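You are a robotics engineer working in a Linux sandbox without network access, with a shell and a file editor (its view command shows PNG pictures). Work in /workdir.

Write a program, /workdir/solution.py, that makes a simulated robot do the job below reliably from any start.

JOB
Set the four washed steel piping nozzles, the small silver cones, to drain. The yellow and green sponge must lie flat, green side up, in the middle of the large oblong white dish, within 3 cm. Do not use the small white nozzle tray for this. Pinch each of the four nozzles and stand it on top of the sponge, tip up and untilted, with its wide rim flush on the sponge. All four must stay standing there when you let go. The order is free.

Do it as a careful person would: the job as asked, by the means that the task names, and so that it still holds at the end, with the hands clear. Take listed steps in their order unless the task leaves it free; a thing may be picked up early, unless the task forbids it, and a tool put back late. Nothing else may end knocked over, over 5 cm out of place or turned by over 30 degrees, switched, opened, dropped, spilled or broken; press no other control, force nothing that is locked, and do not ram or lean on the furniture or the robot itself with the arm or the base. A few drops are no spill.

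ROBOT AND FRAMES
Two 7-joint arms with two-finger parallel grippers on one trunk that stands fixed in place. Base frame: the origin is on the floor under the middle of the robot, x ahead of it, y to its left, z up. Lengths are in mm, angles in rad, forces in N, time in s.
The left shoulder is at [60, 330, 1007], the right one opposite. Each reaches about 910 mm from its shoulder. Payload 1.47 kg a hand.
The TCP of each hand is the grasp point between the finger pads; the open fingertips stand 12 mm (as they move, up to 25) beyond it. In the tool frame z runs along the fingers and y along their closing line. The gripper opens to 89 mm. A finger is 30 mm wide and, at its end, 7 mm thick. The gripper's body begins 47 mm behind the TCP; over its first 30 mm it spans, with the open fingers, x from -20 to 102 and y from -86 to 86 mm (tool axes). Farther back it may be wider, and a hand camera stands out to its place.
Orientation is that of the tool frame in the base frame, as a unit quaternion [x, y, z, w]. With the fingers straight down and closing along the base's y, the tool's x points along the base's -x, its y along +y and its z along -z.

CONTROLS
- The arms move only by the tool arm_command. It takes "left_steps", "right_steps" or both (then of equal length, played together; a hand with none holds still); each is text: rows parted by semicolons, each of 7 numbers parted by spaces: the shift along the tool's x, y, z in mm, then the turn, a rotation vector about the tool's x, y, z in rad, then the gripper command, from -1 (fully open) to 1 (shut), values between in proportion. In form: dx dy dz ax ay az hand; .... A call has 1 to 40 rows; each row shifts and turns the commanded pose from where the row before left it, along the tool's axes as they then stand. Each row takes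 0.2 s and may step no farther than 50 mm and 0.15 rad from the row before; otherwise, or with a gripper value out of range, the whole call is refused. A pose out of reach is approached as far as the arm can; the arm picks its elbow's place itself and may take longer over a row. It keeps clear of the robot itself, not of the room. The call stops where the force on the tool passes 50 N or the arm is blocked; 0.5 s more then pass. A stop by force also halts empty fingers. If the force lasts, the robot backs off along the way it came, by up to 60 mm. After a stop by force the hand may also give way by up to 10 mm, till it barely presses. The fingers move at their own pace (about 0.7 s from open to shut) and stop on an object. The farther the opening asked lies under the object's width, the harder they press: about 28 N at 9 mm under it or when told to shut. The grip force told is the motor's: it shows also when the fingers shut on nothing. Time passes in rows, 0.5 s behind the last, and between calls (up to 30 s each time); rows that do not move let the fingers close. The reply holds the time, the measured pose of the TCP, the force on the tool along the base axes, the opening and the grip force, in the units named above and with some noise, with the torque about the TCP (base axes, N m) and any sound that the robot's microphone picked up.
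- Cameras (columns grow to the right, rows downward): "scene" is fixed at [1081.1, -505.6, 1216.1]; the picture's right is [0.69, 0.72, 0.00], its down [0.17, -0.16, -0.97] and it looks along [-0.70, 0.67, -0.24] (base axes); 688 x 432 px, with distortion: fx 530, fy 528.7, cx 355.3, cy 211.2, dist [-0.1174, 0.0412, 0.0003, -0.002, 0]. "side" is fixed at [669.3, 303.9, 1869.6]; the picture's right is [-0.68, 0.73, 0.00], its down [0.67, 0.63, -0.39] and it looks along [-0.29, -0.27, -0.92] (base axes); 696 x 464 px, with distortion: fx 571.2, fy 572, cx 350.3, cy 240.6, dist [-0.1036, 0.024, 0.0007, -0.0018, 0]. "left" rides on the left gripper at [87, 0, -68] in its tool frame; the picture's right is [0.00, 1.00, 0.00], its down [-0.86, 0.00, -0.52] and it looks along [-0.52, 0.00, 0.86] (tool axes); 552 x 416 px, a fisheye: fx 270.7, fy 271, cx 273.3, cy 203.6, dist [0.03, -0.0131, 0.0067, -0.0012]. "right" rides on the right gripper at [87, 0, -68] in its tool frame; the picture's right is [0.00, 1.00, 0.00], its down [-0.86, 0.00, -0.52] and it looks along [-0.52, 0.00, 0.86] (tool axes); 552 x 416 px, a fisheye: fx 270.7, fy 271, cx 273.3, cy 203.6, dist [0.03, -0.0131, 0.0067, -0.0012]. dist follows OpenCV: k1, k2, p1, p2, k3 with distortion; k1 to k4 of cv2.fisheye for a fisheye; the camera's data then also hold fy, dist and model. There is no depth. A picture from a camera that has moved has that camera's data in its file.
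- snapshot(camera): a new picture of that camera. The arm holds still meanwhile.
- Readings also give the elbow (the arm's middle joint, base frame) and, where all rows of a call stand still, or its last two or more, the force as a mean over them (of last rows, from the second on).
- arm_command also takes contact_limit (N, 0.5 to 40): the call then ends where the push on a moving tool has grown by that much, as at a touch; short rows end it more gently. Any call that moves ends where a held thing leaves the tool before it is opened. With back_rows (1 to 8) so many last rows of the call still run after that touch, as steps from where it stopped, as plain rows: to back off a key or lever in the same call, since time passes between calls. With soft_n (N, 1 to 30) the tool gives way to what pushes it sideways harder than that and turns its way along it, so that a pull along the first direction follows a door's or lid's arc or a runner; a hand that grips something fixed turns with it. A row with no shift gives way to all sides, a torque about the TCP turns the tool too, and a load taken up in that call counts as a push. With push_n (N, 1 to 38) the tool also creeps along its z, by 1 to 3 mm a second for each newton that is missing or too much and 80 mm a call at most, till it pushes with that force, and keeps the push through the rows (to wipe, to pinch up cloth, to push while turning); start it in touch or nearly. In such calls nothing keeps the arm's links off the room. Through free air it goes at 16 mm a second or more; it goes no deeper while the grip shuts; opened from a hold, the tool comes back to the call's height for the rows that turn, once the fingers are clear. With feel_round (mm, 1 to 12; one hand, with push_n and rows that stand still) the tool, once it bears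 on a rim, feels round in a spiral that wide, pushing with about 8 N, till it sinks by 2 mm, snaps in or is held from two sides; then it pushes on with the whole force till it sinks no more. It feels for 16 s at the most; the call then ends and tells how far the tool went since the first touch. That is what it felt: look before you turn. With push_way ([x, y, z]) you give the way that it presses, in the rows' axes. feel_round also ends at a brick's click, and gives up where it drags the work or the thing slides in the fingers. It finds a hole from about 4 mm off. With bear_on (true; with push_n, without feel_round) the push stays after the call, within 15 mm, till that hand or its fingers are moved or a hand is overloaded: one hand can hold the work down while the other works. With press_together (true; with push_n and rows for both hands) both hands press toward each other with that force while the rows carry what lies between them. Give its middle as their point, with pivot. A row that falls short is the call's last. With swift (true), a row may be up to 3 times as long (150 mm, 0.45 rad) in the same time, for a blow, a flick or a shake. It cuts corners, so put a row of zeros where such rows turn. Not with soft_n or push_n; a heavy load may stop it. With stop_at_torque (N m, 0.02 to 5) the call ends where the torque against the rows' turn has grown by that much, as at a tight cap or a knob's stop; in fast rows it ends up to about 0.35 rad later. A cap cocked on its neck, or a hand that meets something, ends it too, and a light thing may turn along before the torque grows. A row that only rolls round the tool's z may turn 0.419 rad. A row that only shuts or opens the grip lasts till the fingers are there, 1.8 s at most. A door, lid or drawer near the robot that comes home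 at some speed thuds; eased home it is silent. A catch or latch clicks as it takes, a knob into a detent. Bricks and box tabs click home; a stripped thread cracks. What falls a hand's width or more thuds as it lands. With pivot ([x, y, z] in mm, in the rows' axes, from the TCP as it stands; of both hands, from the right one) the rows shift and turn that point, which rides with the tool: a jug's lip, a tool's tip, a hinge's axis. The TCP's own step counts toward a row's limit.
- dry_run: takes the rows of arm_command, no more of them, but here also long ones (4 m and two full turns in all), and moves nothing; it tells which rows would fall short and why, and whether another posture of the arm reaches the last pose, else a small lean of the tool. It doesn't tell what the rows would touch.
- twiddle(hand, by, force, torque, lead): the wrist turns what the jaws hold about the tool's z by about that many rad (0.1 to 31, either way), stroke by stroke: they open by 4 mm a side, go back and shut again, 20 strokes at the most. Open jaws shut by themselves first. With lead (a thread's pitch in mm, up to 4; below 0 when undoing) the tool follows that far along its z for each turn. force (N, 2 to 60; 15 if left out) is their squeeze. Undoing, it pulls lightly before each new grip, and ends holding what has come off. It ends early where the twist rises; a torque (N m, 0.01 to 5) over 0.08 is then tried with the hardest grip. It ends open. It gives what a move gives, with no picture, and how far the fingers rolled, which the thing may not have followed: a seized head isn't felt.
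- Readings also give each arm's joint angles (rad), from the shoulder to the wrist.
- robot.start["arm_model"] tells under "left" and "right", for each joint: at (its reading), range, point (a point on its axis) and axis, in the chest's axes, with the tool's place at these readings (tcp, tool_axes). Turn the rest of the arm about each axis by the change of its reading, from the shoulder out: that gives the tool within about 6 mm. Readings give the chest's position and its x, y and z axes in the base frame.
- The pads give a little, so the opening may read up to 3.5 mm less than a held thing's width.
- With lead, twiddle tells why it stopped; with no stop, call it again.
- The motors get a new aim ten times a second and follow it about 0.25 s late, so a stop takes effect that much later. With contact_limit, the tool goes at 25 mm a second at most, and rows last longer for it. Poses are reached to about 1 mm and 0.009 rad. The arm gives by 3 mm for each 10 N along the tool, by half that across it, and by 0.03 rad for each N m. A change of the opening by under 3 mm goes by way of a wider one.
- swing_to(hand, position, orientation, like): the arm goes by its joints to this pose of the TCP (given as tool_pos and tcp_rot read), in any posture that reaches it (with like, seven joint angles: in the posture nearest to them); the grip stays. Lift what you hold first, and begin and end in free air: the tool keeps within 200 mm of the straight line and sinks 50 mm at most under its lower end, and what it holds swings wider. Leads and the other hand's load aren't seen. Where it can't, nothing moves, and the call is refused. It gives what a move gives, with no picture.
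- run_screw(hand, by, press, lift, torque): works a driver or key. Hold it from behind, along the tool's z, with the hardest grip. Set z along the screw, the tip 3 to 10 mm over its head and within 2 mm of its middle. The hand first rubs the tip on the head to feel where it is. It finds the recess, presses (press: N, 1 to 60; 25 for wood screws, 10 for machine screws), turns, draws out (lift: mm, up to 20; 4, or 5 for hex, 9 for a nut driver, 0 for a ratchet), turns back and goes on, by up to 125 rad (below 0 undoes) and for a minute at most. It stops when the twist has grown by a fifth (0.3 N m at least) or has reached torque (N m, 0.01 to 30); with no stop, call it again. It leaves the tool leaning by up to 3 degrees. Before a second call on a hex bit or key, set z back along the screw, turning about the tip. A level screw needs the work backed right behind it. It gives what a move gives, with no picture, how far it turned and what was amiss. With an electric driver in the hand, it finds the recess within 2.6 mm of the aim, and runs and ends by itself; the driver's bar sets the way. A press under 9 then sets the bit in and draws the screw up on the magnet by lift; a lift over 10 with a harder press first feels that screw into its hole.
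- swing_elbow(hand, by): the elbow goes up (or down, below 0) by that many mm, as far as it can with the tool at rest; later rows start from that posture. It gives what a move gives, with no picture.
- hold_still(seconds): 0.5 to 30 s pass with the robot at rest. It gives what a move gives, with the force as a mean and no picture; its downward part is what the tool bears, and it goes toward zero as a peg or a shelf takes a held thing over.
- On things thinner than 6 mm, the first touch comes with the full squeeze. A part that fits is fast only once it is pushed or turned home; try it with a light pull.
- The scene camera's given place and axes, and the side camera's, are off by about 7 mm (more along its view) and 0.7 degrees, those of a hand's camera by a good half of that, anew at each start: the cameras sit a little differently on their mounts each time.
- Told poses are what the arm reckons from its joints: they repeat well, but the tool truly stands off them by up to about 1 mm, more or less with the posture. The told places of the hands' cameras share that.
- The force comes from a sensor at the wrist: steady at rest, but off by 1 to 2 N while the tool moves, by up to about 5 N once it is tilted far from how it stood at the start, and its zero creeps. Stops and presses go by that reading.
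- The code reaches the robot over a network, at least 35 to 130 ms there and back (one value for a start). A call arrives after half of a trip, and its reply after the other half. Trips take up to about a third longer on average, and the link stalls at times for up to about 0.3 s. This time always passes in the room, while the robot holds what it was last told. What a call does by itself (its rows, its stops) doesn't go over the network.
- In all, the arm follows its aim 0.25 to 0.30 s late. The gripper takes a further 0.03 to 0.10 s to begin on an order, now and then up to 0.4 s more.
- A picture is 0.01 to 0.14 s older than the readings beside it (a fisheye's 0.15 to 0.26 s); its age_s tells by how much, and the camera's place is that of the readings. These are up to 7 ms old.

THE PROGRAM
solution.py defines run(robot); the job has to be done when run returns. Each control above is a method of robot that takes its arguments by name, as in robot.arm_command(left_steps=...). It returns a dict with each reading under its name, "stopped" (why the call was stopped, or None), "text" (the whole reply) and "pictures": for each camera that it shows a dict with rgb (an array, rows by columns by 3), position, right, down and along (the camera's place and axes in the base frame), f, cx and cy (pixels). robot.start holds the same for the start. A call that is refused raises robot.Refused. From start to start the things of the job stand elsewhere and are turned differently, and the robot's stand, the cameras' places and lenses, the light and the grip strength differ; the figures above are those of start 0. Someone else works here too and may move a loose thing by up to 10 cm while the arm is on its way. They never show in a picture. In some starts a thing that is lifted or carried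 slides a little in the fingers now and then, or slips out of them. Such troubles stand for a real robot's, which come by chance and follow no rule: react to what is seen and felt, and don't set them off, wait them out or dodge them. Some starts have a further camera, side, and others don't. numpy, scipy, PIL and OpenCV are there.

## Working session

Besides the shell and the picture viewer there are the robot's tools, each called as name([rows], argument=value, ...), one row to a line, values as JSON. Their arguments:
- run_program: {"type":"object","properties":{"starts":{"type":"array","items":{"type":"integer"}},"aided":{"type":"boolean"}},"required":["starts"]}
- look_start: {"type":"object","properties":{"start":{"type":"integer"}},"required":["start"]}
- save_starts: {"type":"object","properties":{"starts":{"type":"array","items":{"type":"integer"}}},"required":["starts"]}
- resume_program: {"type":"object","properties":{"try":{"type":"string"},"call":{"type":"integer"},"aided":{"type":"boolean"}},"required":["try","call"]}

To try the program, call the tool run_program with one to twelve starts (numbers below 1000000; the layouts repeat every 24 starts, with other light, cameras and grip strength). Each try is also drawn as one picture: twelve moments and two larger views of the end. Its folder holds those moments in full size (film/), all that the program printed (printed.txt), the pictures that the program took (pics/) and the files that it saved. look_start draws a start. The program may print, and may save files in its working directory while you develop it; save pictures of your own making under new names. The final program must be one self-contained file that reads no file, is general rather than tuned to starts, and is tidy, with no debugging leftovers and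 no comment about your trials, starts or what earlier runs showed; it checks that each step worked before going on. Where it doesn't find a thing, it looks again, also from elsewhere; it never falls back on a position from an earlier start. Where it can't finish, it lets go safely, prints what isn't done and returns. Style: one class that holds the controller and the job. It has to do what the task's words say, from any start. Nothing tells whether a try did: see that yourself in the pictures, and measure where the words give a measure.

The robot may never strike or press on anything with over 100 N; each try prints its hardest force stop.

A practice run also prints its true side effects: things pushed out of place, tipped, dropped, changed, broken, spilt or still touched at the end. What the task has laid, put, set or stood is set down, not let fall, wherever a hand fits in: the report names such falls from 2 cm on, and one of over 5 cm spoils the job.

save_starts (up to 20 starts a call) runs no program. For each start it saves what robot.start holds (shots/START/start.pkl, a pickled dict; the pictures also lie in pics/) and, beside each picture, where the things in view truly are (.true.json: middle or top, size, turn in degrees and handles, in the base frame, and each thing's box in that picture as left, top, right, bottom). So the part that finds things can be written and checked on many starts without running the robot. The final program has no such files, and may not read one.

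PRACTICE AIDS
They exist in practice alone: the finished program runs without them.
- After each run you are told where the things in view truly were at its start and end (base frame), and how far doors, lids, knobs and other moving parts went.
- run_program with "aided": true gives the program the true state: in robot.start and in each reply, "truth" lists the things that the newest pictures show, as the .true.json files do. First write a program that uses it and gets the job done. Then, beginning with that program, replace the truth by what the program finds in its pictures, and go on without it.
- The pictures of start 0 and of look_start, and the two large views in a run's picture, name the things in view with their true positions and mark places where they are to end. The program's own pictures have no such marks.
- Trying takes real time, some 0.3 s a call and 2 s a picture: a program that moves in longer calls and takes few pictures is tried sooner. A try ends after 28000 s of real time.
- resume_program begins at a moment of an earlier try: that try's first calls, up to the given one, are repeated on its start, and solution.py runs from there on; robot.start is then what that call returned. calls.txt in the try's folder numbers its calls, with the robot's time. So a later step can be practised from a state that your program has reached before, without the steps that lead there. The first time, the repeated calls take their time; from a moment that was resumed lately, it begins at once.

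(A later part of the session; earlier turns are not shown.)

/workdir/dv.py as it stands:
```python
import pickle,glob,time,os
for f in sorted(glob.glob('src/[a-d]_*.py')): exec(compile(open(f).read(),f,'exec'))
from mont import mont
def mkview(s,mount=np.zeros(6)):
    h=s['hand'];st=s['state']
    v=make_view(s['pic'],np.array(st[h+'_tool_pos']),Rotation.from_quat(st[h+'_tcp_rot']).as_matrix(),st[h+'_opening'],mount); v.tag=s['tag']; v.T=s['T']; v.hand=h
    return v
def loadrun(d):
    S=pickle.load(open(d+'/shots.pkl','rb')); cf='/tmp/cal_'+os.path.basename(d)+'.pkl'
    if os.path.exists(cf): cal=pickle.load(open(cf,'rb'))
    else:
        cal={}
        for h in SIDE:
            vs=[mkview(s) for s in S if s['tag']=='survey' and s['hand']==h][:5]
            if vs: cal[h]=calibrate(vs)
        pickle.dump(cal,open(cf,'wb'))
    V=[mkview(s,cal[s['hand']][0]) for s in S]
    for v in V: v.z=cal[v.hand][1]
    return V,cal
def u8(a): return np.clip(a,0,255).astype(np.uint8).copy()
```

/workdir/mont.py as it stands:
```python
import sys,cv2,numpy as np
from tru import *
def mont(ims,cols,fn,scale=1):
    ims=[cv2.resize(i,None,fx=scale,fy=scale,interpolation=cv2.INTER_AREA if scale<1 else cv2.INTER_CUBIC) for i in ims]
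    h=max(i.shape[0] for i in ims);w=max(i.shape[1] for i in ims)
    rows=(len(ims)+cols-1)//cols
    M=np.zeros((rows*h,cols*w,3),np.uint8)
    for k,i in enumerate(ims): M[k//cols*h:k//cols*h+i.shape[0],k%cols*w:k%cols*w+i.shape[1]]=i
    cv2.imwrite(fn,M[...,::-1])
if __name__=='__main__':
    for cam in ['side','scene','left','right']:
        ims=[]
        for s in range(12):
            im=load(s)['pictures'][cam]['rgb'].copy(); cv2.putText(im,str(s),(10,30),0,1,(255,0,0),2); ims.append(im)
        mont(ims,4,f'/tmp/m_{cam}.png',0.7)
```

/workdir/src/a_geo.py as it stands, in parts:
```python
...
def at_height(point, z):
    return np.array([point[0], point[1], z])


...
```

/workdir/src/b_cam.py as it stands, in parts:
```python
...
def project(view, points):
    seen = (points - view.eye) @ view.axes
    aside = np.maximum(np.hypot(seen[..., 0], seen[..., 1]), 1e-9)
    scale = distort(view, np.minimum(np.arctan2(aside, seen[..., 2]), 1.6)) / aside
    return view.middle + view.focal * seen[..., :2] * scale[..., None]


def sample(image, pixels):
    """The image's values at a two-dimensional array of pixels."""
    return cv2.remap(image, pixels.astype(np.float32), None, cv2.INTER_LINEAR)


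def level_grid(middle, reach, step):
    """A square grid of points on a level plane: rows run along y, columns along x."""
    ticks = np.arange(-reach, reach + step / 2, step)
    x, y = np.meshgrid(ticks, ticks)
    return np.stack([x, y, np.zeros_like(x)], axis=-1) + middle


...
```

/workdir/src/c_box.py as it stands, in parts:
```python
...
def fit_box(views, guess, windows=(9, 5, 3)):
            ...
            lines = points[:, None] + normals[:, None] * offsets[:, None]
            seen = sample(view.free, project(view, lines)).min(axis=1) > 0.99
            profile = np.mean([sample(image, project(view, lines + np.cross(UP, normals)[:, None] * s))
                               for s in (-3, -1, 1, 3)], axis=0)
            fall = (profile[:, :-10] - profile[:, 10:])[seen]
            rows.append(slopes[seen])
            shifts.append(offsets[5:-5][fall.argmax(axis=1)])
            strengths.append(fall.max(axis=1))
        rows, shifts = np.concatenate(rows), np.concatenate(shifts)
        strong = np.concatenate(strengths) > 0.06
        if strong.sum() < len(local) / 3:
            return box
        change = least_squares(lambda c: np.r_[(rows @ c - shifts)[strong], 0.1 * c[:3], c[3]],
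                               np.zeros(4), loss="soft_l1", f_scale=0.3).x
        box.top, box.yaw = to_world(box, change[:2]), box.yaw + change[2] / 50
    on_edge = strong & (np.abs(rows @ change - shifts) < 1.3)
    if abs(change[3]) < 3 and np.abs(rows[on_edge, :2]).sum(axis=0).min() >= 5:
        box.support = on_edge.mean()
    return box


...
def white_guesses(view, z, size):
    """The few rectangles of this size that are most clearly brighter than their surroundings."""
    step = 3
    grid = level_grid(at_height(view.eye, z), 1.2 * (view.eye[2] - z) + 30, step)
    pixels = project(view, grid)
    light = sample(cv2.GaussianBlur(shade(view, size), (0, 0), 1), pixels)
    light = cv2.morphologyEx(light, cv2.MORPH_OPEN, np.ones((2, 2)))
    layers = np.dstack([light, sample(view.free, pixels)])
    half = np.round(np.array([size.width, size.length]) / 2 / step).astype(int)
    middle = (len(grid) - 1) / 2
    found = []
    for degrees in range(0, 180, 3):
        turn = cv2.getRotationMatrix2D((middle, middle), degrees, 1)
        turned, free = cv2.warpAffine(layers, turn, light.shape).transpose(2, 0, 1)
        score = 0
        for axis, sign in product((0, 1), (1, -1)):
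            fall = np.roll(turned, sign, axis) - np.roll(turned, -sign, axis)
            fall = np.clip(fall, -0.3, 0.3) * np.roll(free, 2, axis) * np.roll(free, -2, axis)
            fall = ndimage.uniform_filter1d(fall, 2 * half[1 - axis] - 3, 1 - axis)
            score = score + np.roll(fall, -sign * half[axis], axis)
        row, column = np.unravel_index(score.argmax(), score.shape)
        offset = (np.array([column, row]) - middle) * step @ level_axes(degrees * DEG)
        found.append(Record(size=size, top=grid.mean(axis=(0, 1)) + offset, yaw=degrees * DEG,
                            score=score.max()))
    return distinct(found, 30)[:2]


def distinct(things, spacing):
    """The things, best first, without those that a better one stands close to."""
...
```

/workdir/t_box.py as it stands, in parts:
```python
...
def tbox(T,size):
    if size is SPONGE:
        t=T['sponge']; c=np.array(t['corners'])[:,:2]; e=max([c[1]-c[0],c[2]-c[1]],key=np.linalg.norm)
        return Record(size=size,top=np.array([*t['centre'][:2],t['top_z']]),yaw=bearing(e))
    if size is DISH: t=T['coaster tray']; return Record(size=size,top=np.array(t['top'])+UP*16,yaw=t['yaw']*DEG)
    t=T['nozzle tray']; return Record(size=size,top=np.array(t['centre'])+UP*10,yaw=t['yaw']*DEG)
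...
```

```bash
cd /workdir && cat aided1.py
```

```text
import numpy as np, pickle, cv2
from scipy.spatial.transform import Rotation
UP=np.array([0,0,1.]); D=np.radians
def wrap(a,period=2*np.pi): return (a+period/2)%period-period/2
def unit(a): return np.array([np.cos(a),np.sin(a),0.])
def frame(psi,th):
    c,s,ct,st=np.cos(psi),np.sin(psi),np.cos(th),np.sin(th)
    return np.array([[ct*c,s,st*c],[ct*s,-c,st*s],[st,0,-ct]])
SIDE={'left':1,'right':-1}
class Job:
    def __init__(s,r):
        s.r=r; s.state=r.start; s.hand='left'; s.opening=89; s.T={}; s.shots=[]; s.tag='start'; s.upd(r.start); s.z=910
    def upd(s,rep):
        if 'left_tool_pos' in rep: s.state=rep
        for t in rep.get('truth',[]):
            o=s.T.get(t['name'])
            if o and 'centre' in t and np.linalg.norm(np.subtract(o['centre'],t['centre']))>2.5 and t['name'] not in s.tag:
                print('!! MOVED',t['name'],o['centre'],t['centre'],o.get('yaw'),t.get('yaw'),t.get('tilt'),'during',s.tag,s.state['time_s'],s.state[s.hand+'_tool_pos'])
            s.T[t['name']]=t
    def shoulder(s,h): return np.array([60,330*SIDE[h],1007.])
    def bearing(s,p,h=None):
        d=p-s.shoulder(h or s.hand); return np.arctan2(d[1],d[0])
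    def stretch(s,h,p,psi,th):
        z=frame(psi,th)[:,2]; d=p-247*z-s.shoulder(h); u=d-(d@z)*z
        return np.linalg.norm(d-76*u/np.linalg.norm(u))
    def pose(s):
        p=np.array(s.state[s.hand+'_tool_pos']); R=Rotation.from_quat(s.state[s.hand+'_tcp_rot']).as_matrix()
        b=s.bearing(p)
        return p,R,b+wrap(np.arctan2(R[0,1],-R[1,1])-b),np.arctan2(R[2,0],-R[2,2])
    def move(s,p=None,psi=None,th=None,op=None,step=40,still=0,**kw):
        p0,R,psi0,th0=s.pose()
        p=p0 if p is None else np.array(p,float); b=s.bearing(p)
        psi=psi0 if psi is None else b+wrap(psi-b); th=th0 if th is None else th
        if op is not None: s.opening=op
        g=1-2*s.opening/89
        n=int(max(1,np.ceil(np.linalg.norm(p-p0)/step),np.ceil(np.hypot(psi-psi0,th-th0)/0.13)))
        rows=[]
        for k in range(1,n+1):
            Rk=frame(psi0+(psi-psi0)*k/n,th0+(th-th0)*k/n)
            rows.append([*(R.T@(p-p0)/n),*Rotation.from_matrix(R.T@Rk).as_rotvec(),g]); R=Rk
        rows+=[[0]*6+[g]]*still
        for i in range(0,len(rows),40):
            rep=s.r.arm_command(**{s.hand+'_steps':';'.join(' '.join('%.4f'%v for v in r) for r in rows[i:i+40])},**kw); s.upd(rep)
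            if rep['stopped']: break
        h=s.hand; p1,R1,_,_=s.pose()
        print('  ',s.tag,rep['time_s'],p1,'err',np.round(p1-p,1),round(Rotation.from_matrix(R.T@R1).magnitude(),3),'F',rep[h+'_ft_force'],'op',rep[h+'_opening'],rep[h+'_gripper_force'],rep[h+'_joint angles'],(rep['stopped'] or '')[:90],[(t['centre'],t.get('tilt')) for n,t in s.T.items() if n in s.tag])
        return rep
    def snap(s,tag):
        rep=s.r.snapshot(camera=s.hand); s.upd(rep)
        s.shots.append(dict(tag=tag,hand=s.hand,pic=rep['pictures'][s.hand],T=dict(s.T),state={k:v for k,v in s.state.items() if k not in('pictures','truth','text')}))
    def look(s,eye,tag,psi=None,th=None):
        eye=np.array(eye,float); psi=s.bearing(eye) if psi is None else psi
        for t in ([th] if th is not None else D([20,25,30,35,40,45,50,55,60])):
            p=eye-frame(psi,t)@[87,0,-68]
            if s.stretch(s.hand,p,psi,t)<635: break
        s.move(p,psi,t,op=89,still=2); s.snap(tag)
    def use(s,h):
        s.tag='park'; s.hand='left' if h=='right' else 'right'
        s.move(s.pose()[0]*[1,1,0]+[0,0,1220]); s.move([300,470*SIDE[s.hand],1250],th=0,psi=D(-100)*SIDE[s.hand])
        s.hand=h; s.tag='survey'; k=SIDE[h]
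        for x,y,z,psi,th in [(430,60,1330,-110,15),(560,-20,1380,-35,31),(600,170,1300,45,20),(480,40,1200,-40,50),(500,40,1160,10,-5)]:
            s.look([x,y*k,z],'survey',D(psi)*k,D(th))
    def sponge(s):
        t=s.T['sponge']; c=np.array(t['corners'])[:,:2]; e=max([c[1]-c[0],c[2]-c[1]],key=np.linalg.norm)
        return np.array([*t['centre'][:2],t['top_z']]),np.arctan2(e[1],e[0])
    def dish(s):
        t=s.T['coaster tray']; return np.array(t['top']),D(t['yaw'])
    def plan(s,h,a,has,b,hbs,grip):
        best=None
        for th in D(np.arange(15,56,5)):
            out=[]
            for p,hs in((a,has),(b,hbs)):
                ok=[(abs(wrap(q-s.bearing(p,h))),q) for q in hs if s.stretch(h,p-frame(q,th)@grip+UP*70,q,th)<635]
                if ok: out.append(min(ok))
            if len(out)==2 and max(out)[0]<D(110): return th,out[0][1],out[1][1]
    def held(s): return s.state[s.hand+'_gripper_force']>1.5
    def run(s):
        s.use('left')
        NG=np.array([-4,0,25.])
        def nplan(h,n,q,a): return s.plan(h,n,[D(-45),D(135)],q,a+np.arange(4)*np.pi/2,NG)
        c={h:nplan(h,np.array(s.T['star nozzle']['centre']),s.dish()[0]+[15,0,50],s.dish()[1]) for h in SIDE}
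        print('plans',c,'TUMBLER',s.T.get('tumbler'))
        if c['left'] is None or (c['right'] and c['right'][0]<c['left'][0]-D(7)): s.use('right')
        for it in range(10):
            s.tag='lookdish'; s.look(s.dish()[0]+UP*210,'dish')
            if np.linalg.norm((s.sponge()[0]-s.dish()[0])[:2])>15:
                s.tag='looksp'; s.look(s.sponge()[0]+UP*190,'sponge')
                (p,a),(q,b)=s.sponge(),s.dish(); G=np.array([0,0,8.])
                th,pa,pb=s.plan(s.hand,p,[a,a+np.pi],q+UP*32,b+np.arange(4)*np.pi/2,G); print('sponge plan',np.degrees([th,pa,pb]))
                dz=-32+6+13.5*np.cos(th)+15*np.sin(th)
                s.tag='hoversp'; P=p+UP*dz-frame(pa,th)@G; s.move(P+UP*50,pa,th,still=2); s.snap('spongehover')
                if np.linalg.norm(s.sponge()[0]-p)>3: continue
                s.move(P,pa,th,step=10); s.tag='sponge'; s.move(op=52,still=2)
                s.move(P+UP*100,pa,th,step=10)
                Q=q+UP*(32+dz)-frame(pb,th)@G
                if s.held(): s.move(Q+UP*90,pb,th,step=25,still=2); s.snap('dishheld')
                if not s.held(): print('!! LOST sponge',s.T['sponge']); continue
                Q=s.dish()[0]+UP*(32+dz)-frame(pb,th)@G
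                s.move(Q+UP*30,pb,th,step=20,still=2); s.snap('dishheld2'); s.move(Q-UP*6,pb,th,step=3,contact_limit=2.5); s.move(op=76,still=2); s.move(Q+UP*70,pb,th,step=20)
                continue
            left=[n for n in s.T if n.endswith('nozzle') and s.T[n]['centre'][2]<950 and s.T[n]['tilt']<10]
            if not left: break
            s.tag='looktray'; s.look(np.array(s.T['nozzle tray']['centre'])+UP*175,'tray',D(-45))
            left.sort(key=lambda n:np.array(s.T[n]['centre'])@unit(D(-45))); n=left[0]
            C,a=s.sponge(); spots=[(i*22,j*14.5) for i in(1,-1) for j in (1,-1)]
            def at(sp):
                C,a2=s.sponge(); a2=a+wrap(a2-a,np.pi); return C+unit(a2)*sp[0]+unit(a2+np.pi/2)*sp[1]
            spots=[q for q in spots if all(np.linalg.norm((at(q)-s.T[m]['centre'])[:2])>15 for m in s.T if m.endswith('nozzle'))]
            p=np.array(s.T[n]['centre'])+UP*3
            pb=nplan(s.hand,p,C+UP*20,a)[2]
            sp=max(spots,key=lambda q:at(q)@unit(pb)); q=at(sp)+UP*20
            th,pa,pb=nplan(s.hand,p,q,a); print(n,'plan',np.degrees([th,pa,pb]))
            P=p-frame(pa,th)@NG; s.tag='hovern'; s.move(P+UP*40,pa,th,op=34,still=2); s.snap('nozhover')
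            if np.linalg.norm(np.array(s.T[n]['centre'])+UP*3-p)>3: continue
            s.move(P,pa,th,step=5,contact_limit=3); s.tag=n; s.move(op=6,still=2)
            s.move(P+UP*96,pa,th,step=8)
            Q=q-frame(pb,th)@NG
            if s.held(): s.move(Q+UP*64,pb,th,step=25,still=2); s.snap('nozheld')
            if not s.held(): print('!! LOST',s.T[n]); continue
            Q=at(sp)+UP*20-frame(pb,th)@NG
            s.move(Q+UP*15,pb,th,step=15,still=2); s.snap('nozheld2'); s.move(Q-UP*6,pb,th,step=1.5,contact_limit=1.5)
            s.move(op=21,still=2); s.move(Q+UP*60,pb,th,step=12)
        s.move(s.pose()[0]+UP*50)
        print('END',[(n,t['centre'],t.get('tilt')) for n,t in s.T.items() if n.endswith('nozzle')])
def run(robot):
    import sys,io
    old=sys.stdout; sys.stdout=buf=io.StringIO()
    j=Job(robot)
    try: j.run()
    finally:
        sys.stdout=old; open('log.txt','w').write(buf.getvalue()); pickle.dump(j.shots,open('shots.pkl','wb'))
```

```bash
cd /workdir && cat > /tmp/v1.py <<'EOF'
from dv import *
V,cal=loadrun('runs/005_start20')
print([(i,v.tag) for i,v in enumerate(V)])
ims=[]
for i,v in enumerate(V[:20]):
    im=u8(v.rgb); cv2.putText(im,f'{i} {v.tag}',(10,30),0,1,(255,0,0),2); ims.append(im)
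mont(ims,4,'/tmp/m.png',0.75)
EOF
PYTHONPATH=. python3 /tmp/v1.py; nproc; free -g
```

```text
2
               total        used        free      shared  buff/cache   available
Mem:               3           0           3           0           0           3
Swap:              0           0           0Traceback (most recent call last):
  File "/tmp/v1.py", line 1, in <module>
    from dv import *
  File "/workdir/dv.py", line 2, in <module>
    for f in sorted(glob.glob('src/[a-d]_*.py')): exec(compile(open(f).read(),f,'exec'))
                                                  ~~~~^^^^^^^^^^^^^^^^^^^^^^^^^^^^^^^^^^
  File "src/a_geo.py", line 9, in <module>
    import cv2
ModuleNotFoundError: No module named 'cv2'
```

View /tmp/m.png

```text
The path /tmp/m.png does not exist. Please provide a valid path.
```

View /workdir/start0/pics/000_scene.png

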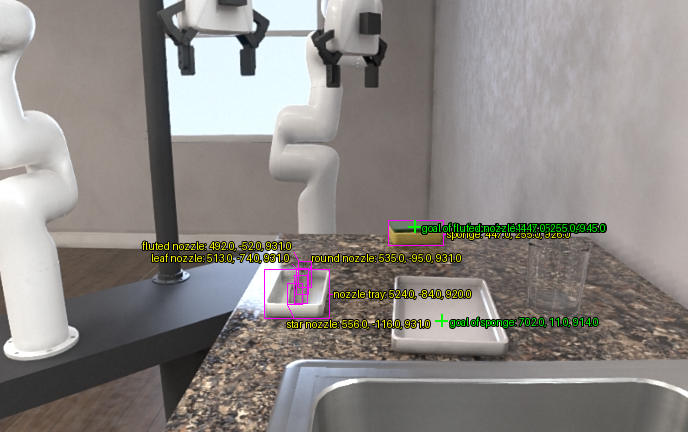

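```bash
cd /workdir && echo $PYTHONPATH; cp /tmp/v1.py v1.py; python3 v1.py
```

```text
[(0, 'survey'), (1, 'survey'), (2, 'survey'), (3, 'survey'), (4, 'survey'), (5, 'survey'), (6, 'survey'), (7, 'survey'), (8, 'survey'), (9, 'survey'), (10, 'dish'), (11, 'sponge'), (12, 'spongehover'), (13, 'dishheld'), (14, 'dishheld2'), (15, 'dish'), (16, 'tray'), (17, 'nozhover'), (18, 'nozheld'), (19, 'nozheld2'), (20, 'dish'), (21, 'tray'), (22, 'nozhover'), (23, 'dish'), (24, 'tray'), (25, 'nozhover'), (26, 'nozheld'), (27, 'nozheld2'), (28, 'dish'), (29, 'tray'), (30, 'nozhover'), (31, 'nozheld'), (32, 'nozheld2'), (33, 'dish'), (34, 'tray'), (35, 'nozhover'), (36, 'nozheld'), (37, 'nozheld2'), (38, 'dish')]
```

View /tmp/m.png

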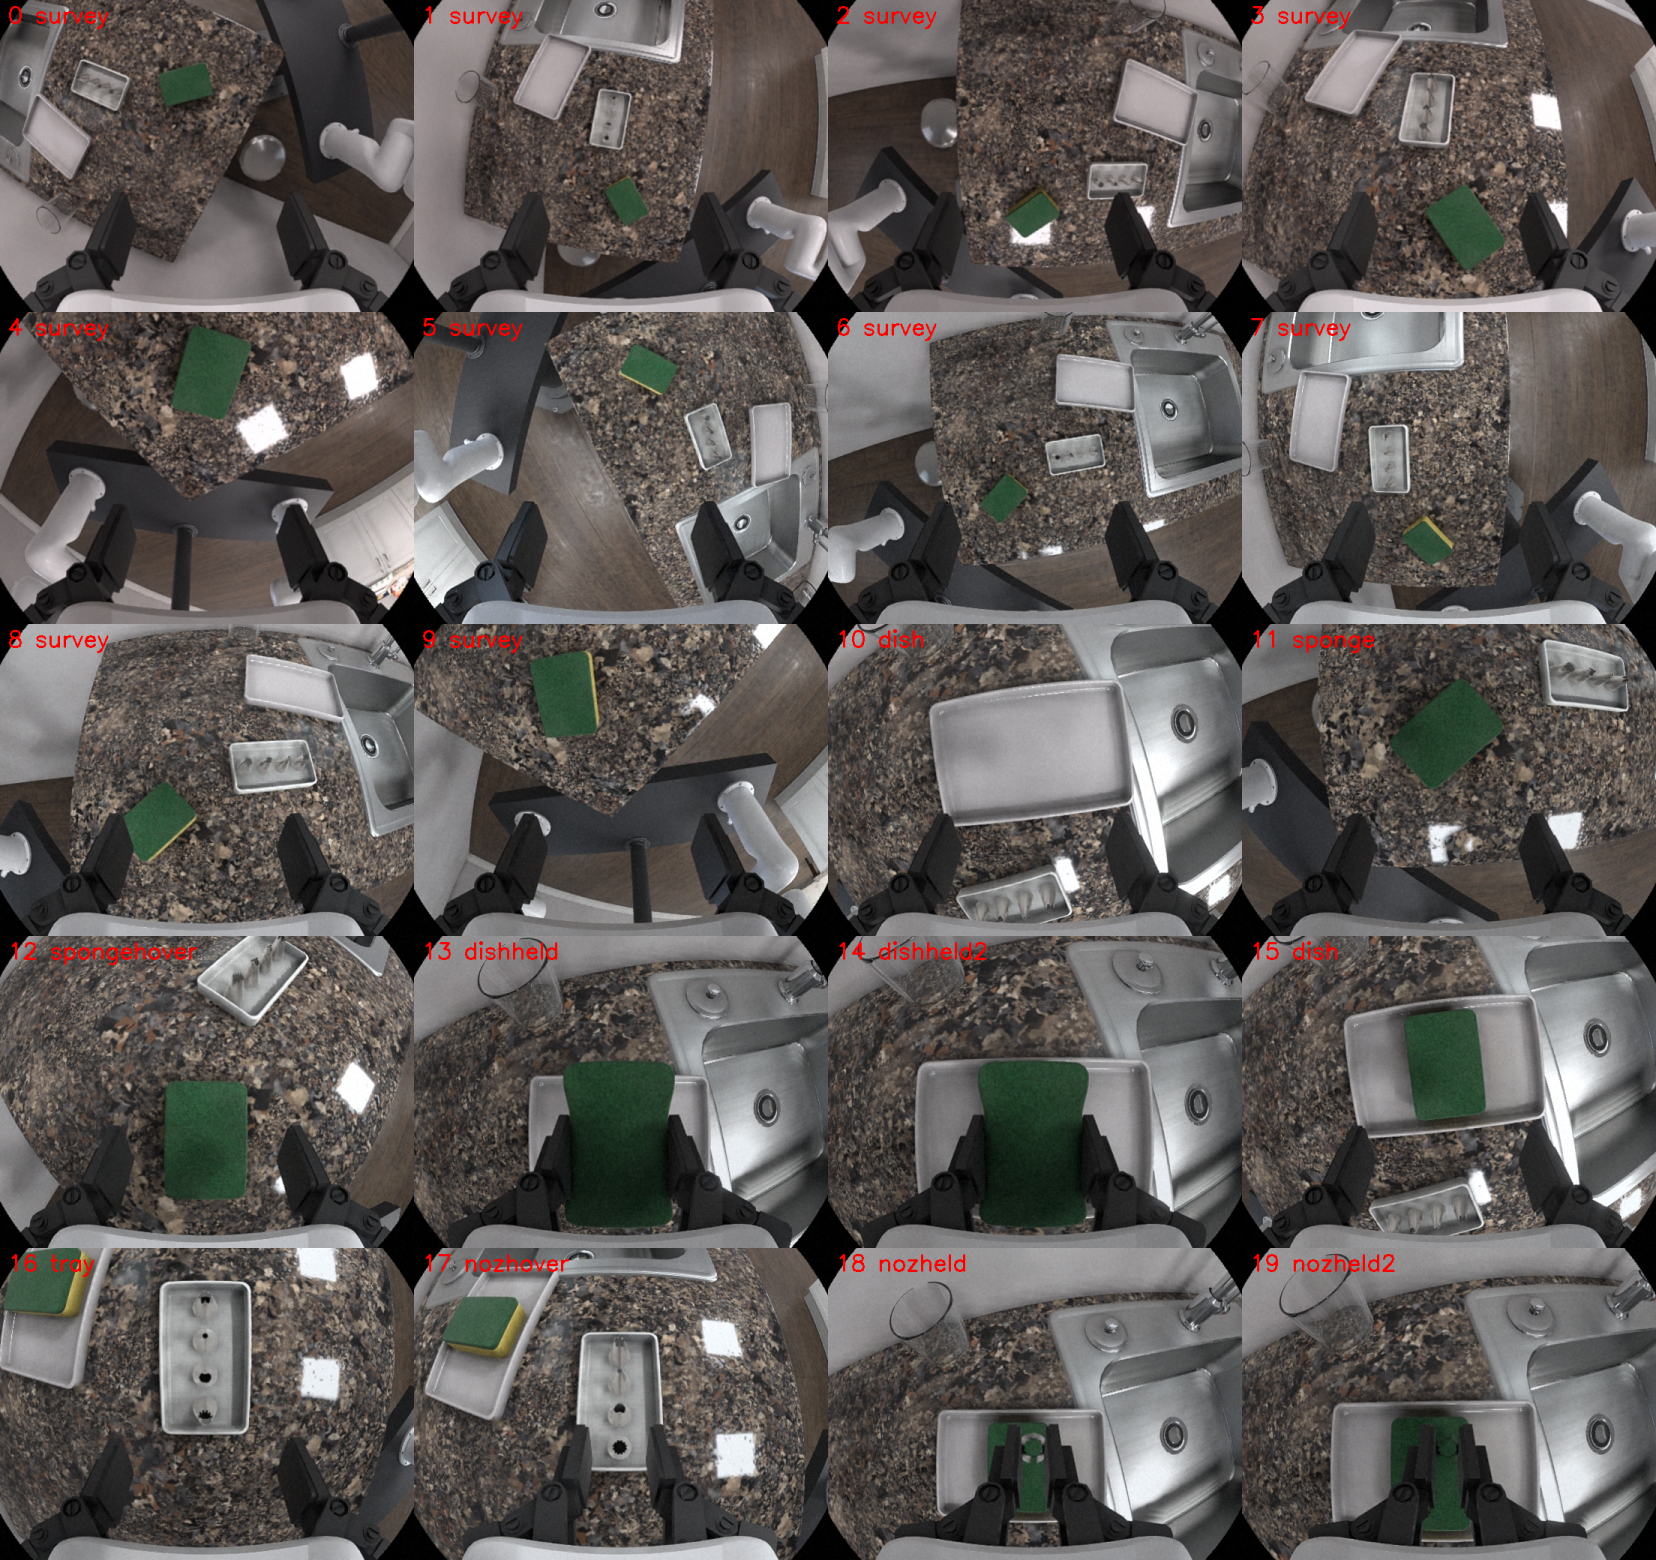

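```bash
cd /workdir && cat > v1.py <<'EOF'
from t_box import *
ims=[]
for d in sorted(glob.glob('runs/005*')):
    V,cal=loadrun(d)
    for size,tags in ((DISH,['dish']),(TRAY,['tray'])):
        sv=[v for v in V if v.tag=='survey'][:5]
        t=tbox(sv[0].T,size); g=level_grid(t.top,140 if size is DISH else 100,1 if size is DISH else 100/140)
        st=[np.where(sample(v.free,project(v,g))[...,None]>0.99,sample(v.rgb,project(v,g)),np.nan) for v in sv]
        ims.append(u8(st[1])); ims.append(u8(np.nanmean(st,axis=0)))
        v=[v for v in V if v.tag in tags][0]; ims.append(u8(sample(v.rgb,project(v,g))))
mont(ims,6,'/tmp/m.png',1)
EOF
python3 v1.py 2>&1 | tail -3
```

```text
/workdir/dv.py:20: RuntimeWarning: invalid value encountered in cast
  def u8(a): return np.clip(a,0,255).astype(np.uint8).copy()
```

View /tmp/m.png

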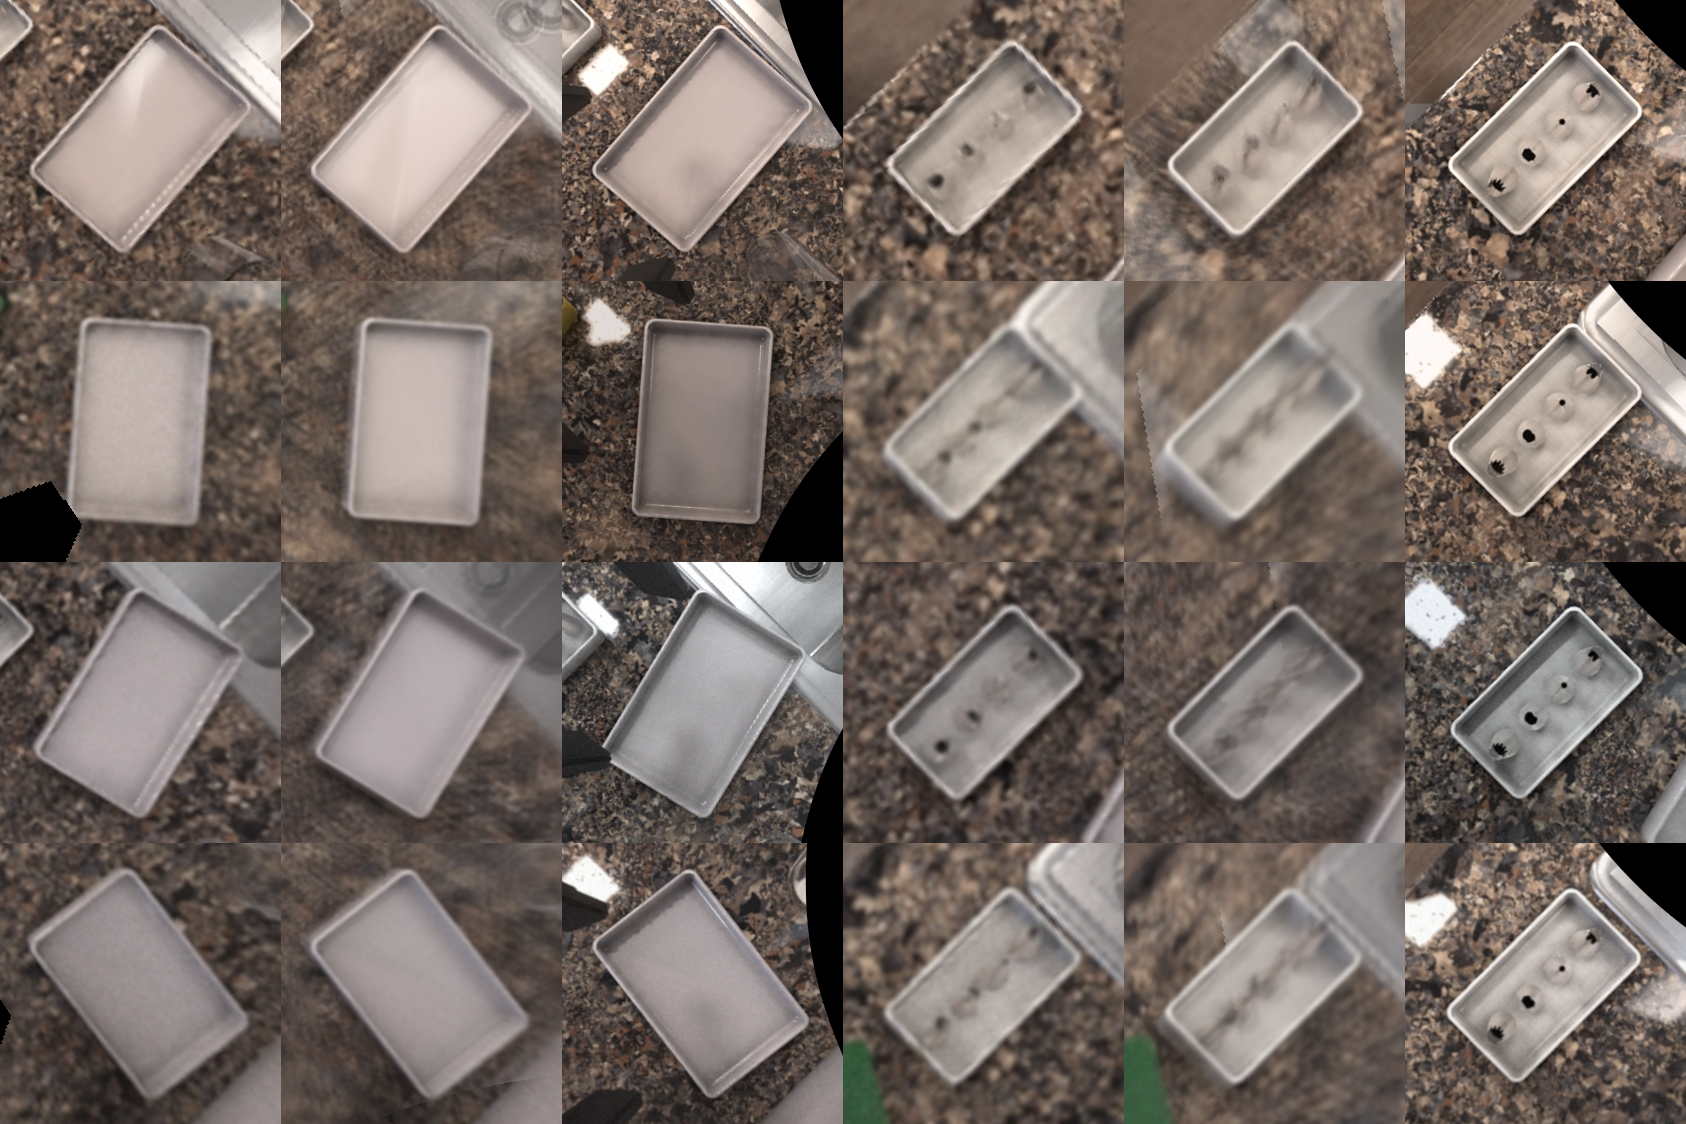

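```bash
cd /workdir && python3 - <<'EOF'
s=open('src/c_box.py').read()
old=s[s.index("        score = 0\n"):s.index("        row, column = np.unravel_index")]
new='''        score = 0
        for axis, sign in product((0, 1), (1, -1)):
            along = 1 - axis
            fall = np.roll(turned, sign, axis) - np.roll(turned, -sign, axis)
            fall = np.clip(fall, -0.5, 0.5) * np.roll(free, 2, axis) * np.roll(free, -2, axis)
            side = np.maximum(ndimage.uniform_filter1d(fall, 2 * half[along] - 3, along), 0)
            stub = np.maximum(ndimage.uniform_filter1d(fall, 11, along) - 0.15, 0)
            overrun = np.roll(stub, half[along] + 7, along) + np.roll(stub, -half[along] - 7, along)
            score = score + np.roll(side - overrun, -sign * half[axis], axis)
'''
s=s.replace(old,new)
s=s.replace("    return distinct(found, 30)[:2]\n","    return [guess for guess in distinct(found, 10)[:2] if guess.score > 0.8]\n")
s=s.replace('''    """The few rectangles of this size that are most clearly brighter than their surroundings."""''','''    """Rectangles of this size that are brighter than what is around and end at their corners."""''')
old=s[s.index("        rows, shifts = np.concatenate(rows), np.concatenate(shifts)"):s.index("        box.top, box.yaw = to_world")]
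new='''        rows, shifts, strengths = map(np.concatenate, (rows, shifts, strengths))
        strong = strengths > 0.06
        if strong.sum() < len(local) / 3:
            return box
        weights = np.clip(strengths / np.median(strengths[strong]), 0, 1) ** 2 * strong
        change = least_squares(lambda c: np.r_[(rows @ c - shifts) * weights, 0.1 * c[:3], c[3]],
                               np.zeros(4), loss="soft_l1", f_scale=0.3).x
'''
s=s.replace(old,new)
open('src/c_box.py','w').write(s)
EOF
python3 t_box.py 'runs/005*'
cat > v1.py <<'EOF'
from t_box import *
ims=[]
for d in sorted(glob.glob('runs/005*')):
    V,cal=loadrun(d)
    vs=[v for v in V if v.tag=='tray'][:1]+[v for v in V if v.tag=='nozhover'][:3]
    for v in vs:
        t=tbox(v.T,TRAY); g=level_grid(at_height(t.top,948),70,0.5); ims.append(u8(sample(v.rgb,project(v,g))))
    for v in [v for v in V if v.tag=='dish'][-2:]:
        t=tbox(v.T,SPONGE); g=level_grid(at_height(t.top,980),70,0.5); ims.append(u8(sample(v.rgb,project(v,g))))
mont(ims,6,'/tmp/m.png',1)
EOF
python3 v1.py
```

```text
runs/005_start0
  survey ['-0.1,-1.6 0.0d s0.94', '0.7,-1.7 0.2d s0.87', '0.6,-1.9 0.3d s0.95'] 4.5
   dish ['0.2,-2.0 0.1d s1.00', '0.3,-2.2 0.1d s1.00', '-0.1,-2.3 0.1d s1.00', '0.1,-2.1 0.1d s1.00']
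   dishheld ['NONE', 'NONE']
   sponge ['0.0,-2.3 0.7d s1.00', '0.9,-2.2 0.4d s1.00']
   nozheld ['NONE', '-0.8,-1.4 -0.3d s1.00', '-0.3,-1.6 -0.5d s0.92', '-0.4,-1.9 -0.1d s0.95']
   tray ['0.1,-1.3 0.1d s1.00', '-0.3,-1.4 -0.1d s1.00', '0.5,-1.3 0.2d s1.00', 'NONE']
runs/005_start1
  survey ['-0.7,0.2 0.1d s0.94', '-0.2,0.3 0.2d s0.91', '0.5,-1.7 0.2d s0.82'] 4.7
  survey ['-0.1,0.1 0.0d s0.89', '0.6,0.1 0.2d s0.97', '0.7,-1.3 -0.0d s0.98'] 4.3
   dish ['0.4,-0.4 0.1d s0.99', '0.1,-0.5 0.1d s0.99', '0.1,-0.5 0.1d s0.99', '0.1,-0.5 0.1d s0.99']
   dishheld ['-0.3,-0.3 0.3d s0.67', '-0.2,-0.9 0.2d s1.00']
   sponge ['0.2,0.2 -0.1d s1.00', '0.1,-0.2 -0.1d s1.00']
   nozheld ['NONE', 'NONE']
   tray ['-0.1,-1.0 -0.0d s1.00', 'NONE', '0.0,-1.0 0.1d s0.95', 'NONE']
runs/005_start20
  survey ['0.7,0.7 -0.2d s0.72', '4.3,-3.8 0.7d s0.71', '0.9,-0.5 0.0d s0.90'] 4.5
  survey ['0.4,2.3 -0.4d s0.92', '1.9,2.3 0.8d s0.75', '1.1,0.8 0.0d s0.97'] 4.7
   dish ['0.9,0.5 0.3d s0.86', '0.6,0.6 0.3d s0.86', '0.8,0.6 0.4d s0.86', '0.8,0.8 0.4d s0.87']
   dishheld ['NONE', 'NONE']
   sponge ['1.0,1.0 -0.2d s1.00', '1.1,0.7 -0.2d s1.00']
   nozheld ['1.0,0.8 0.3d s0.95', '0.7,0.6 0.2d s1.00', 'NONE', '0.4,1.0 0.1d s1.00']
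   tray ['0.7,-0.1 0.1d s1.00', '145.8,108.4 76.5d s0.62', '0.7,0.8 0.0d s1.00', '146.2,109.5 76.6d s0.67']
runs/005_start6
  survey ['-0.7,0.1 0.2d s0.86', '0.1,1.4 0.1d s0.84', '-0.1,0.6 0.2d s0.82'] 4.2
   dish ['-1.2,0.6 0.1d s0.99', '-1.3,0.3 0.1d s0.99', '-1.1,0.7 0.1d s0.99', '-1.4,0.3 0.0d s0.99']
   dishheld ['-1.4,0.4 0.0d s0.83', 'NONE']
   sponge ['-1.2,0.4 0.1d s1.00', '-1.4,0.3 0.1d s1.00']
   nozheld ['-1.4,0.0 -0.3d s0.95', '-1.7,0.3 -0.0d s1.00', 'NONE', '-1.8,-0.1 0.1d s1.00']
   tray ['-0.9,1.1 0.1d s1.00', 'NONE', '-0.9,0.1 0.0d s1.00', 'NONE']
```

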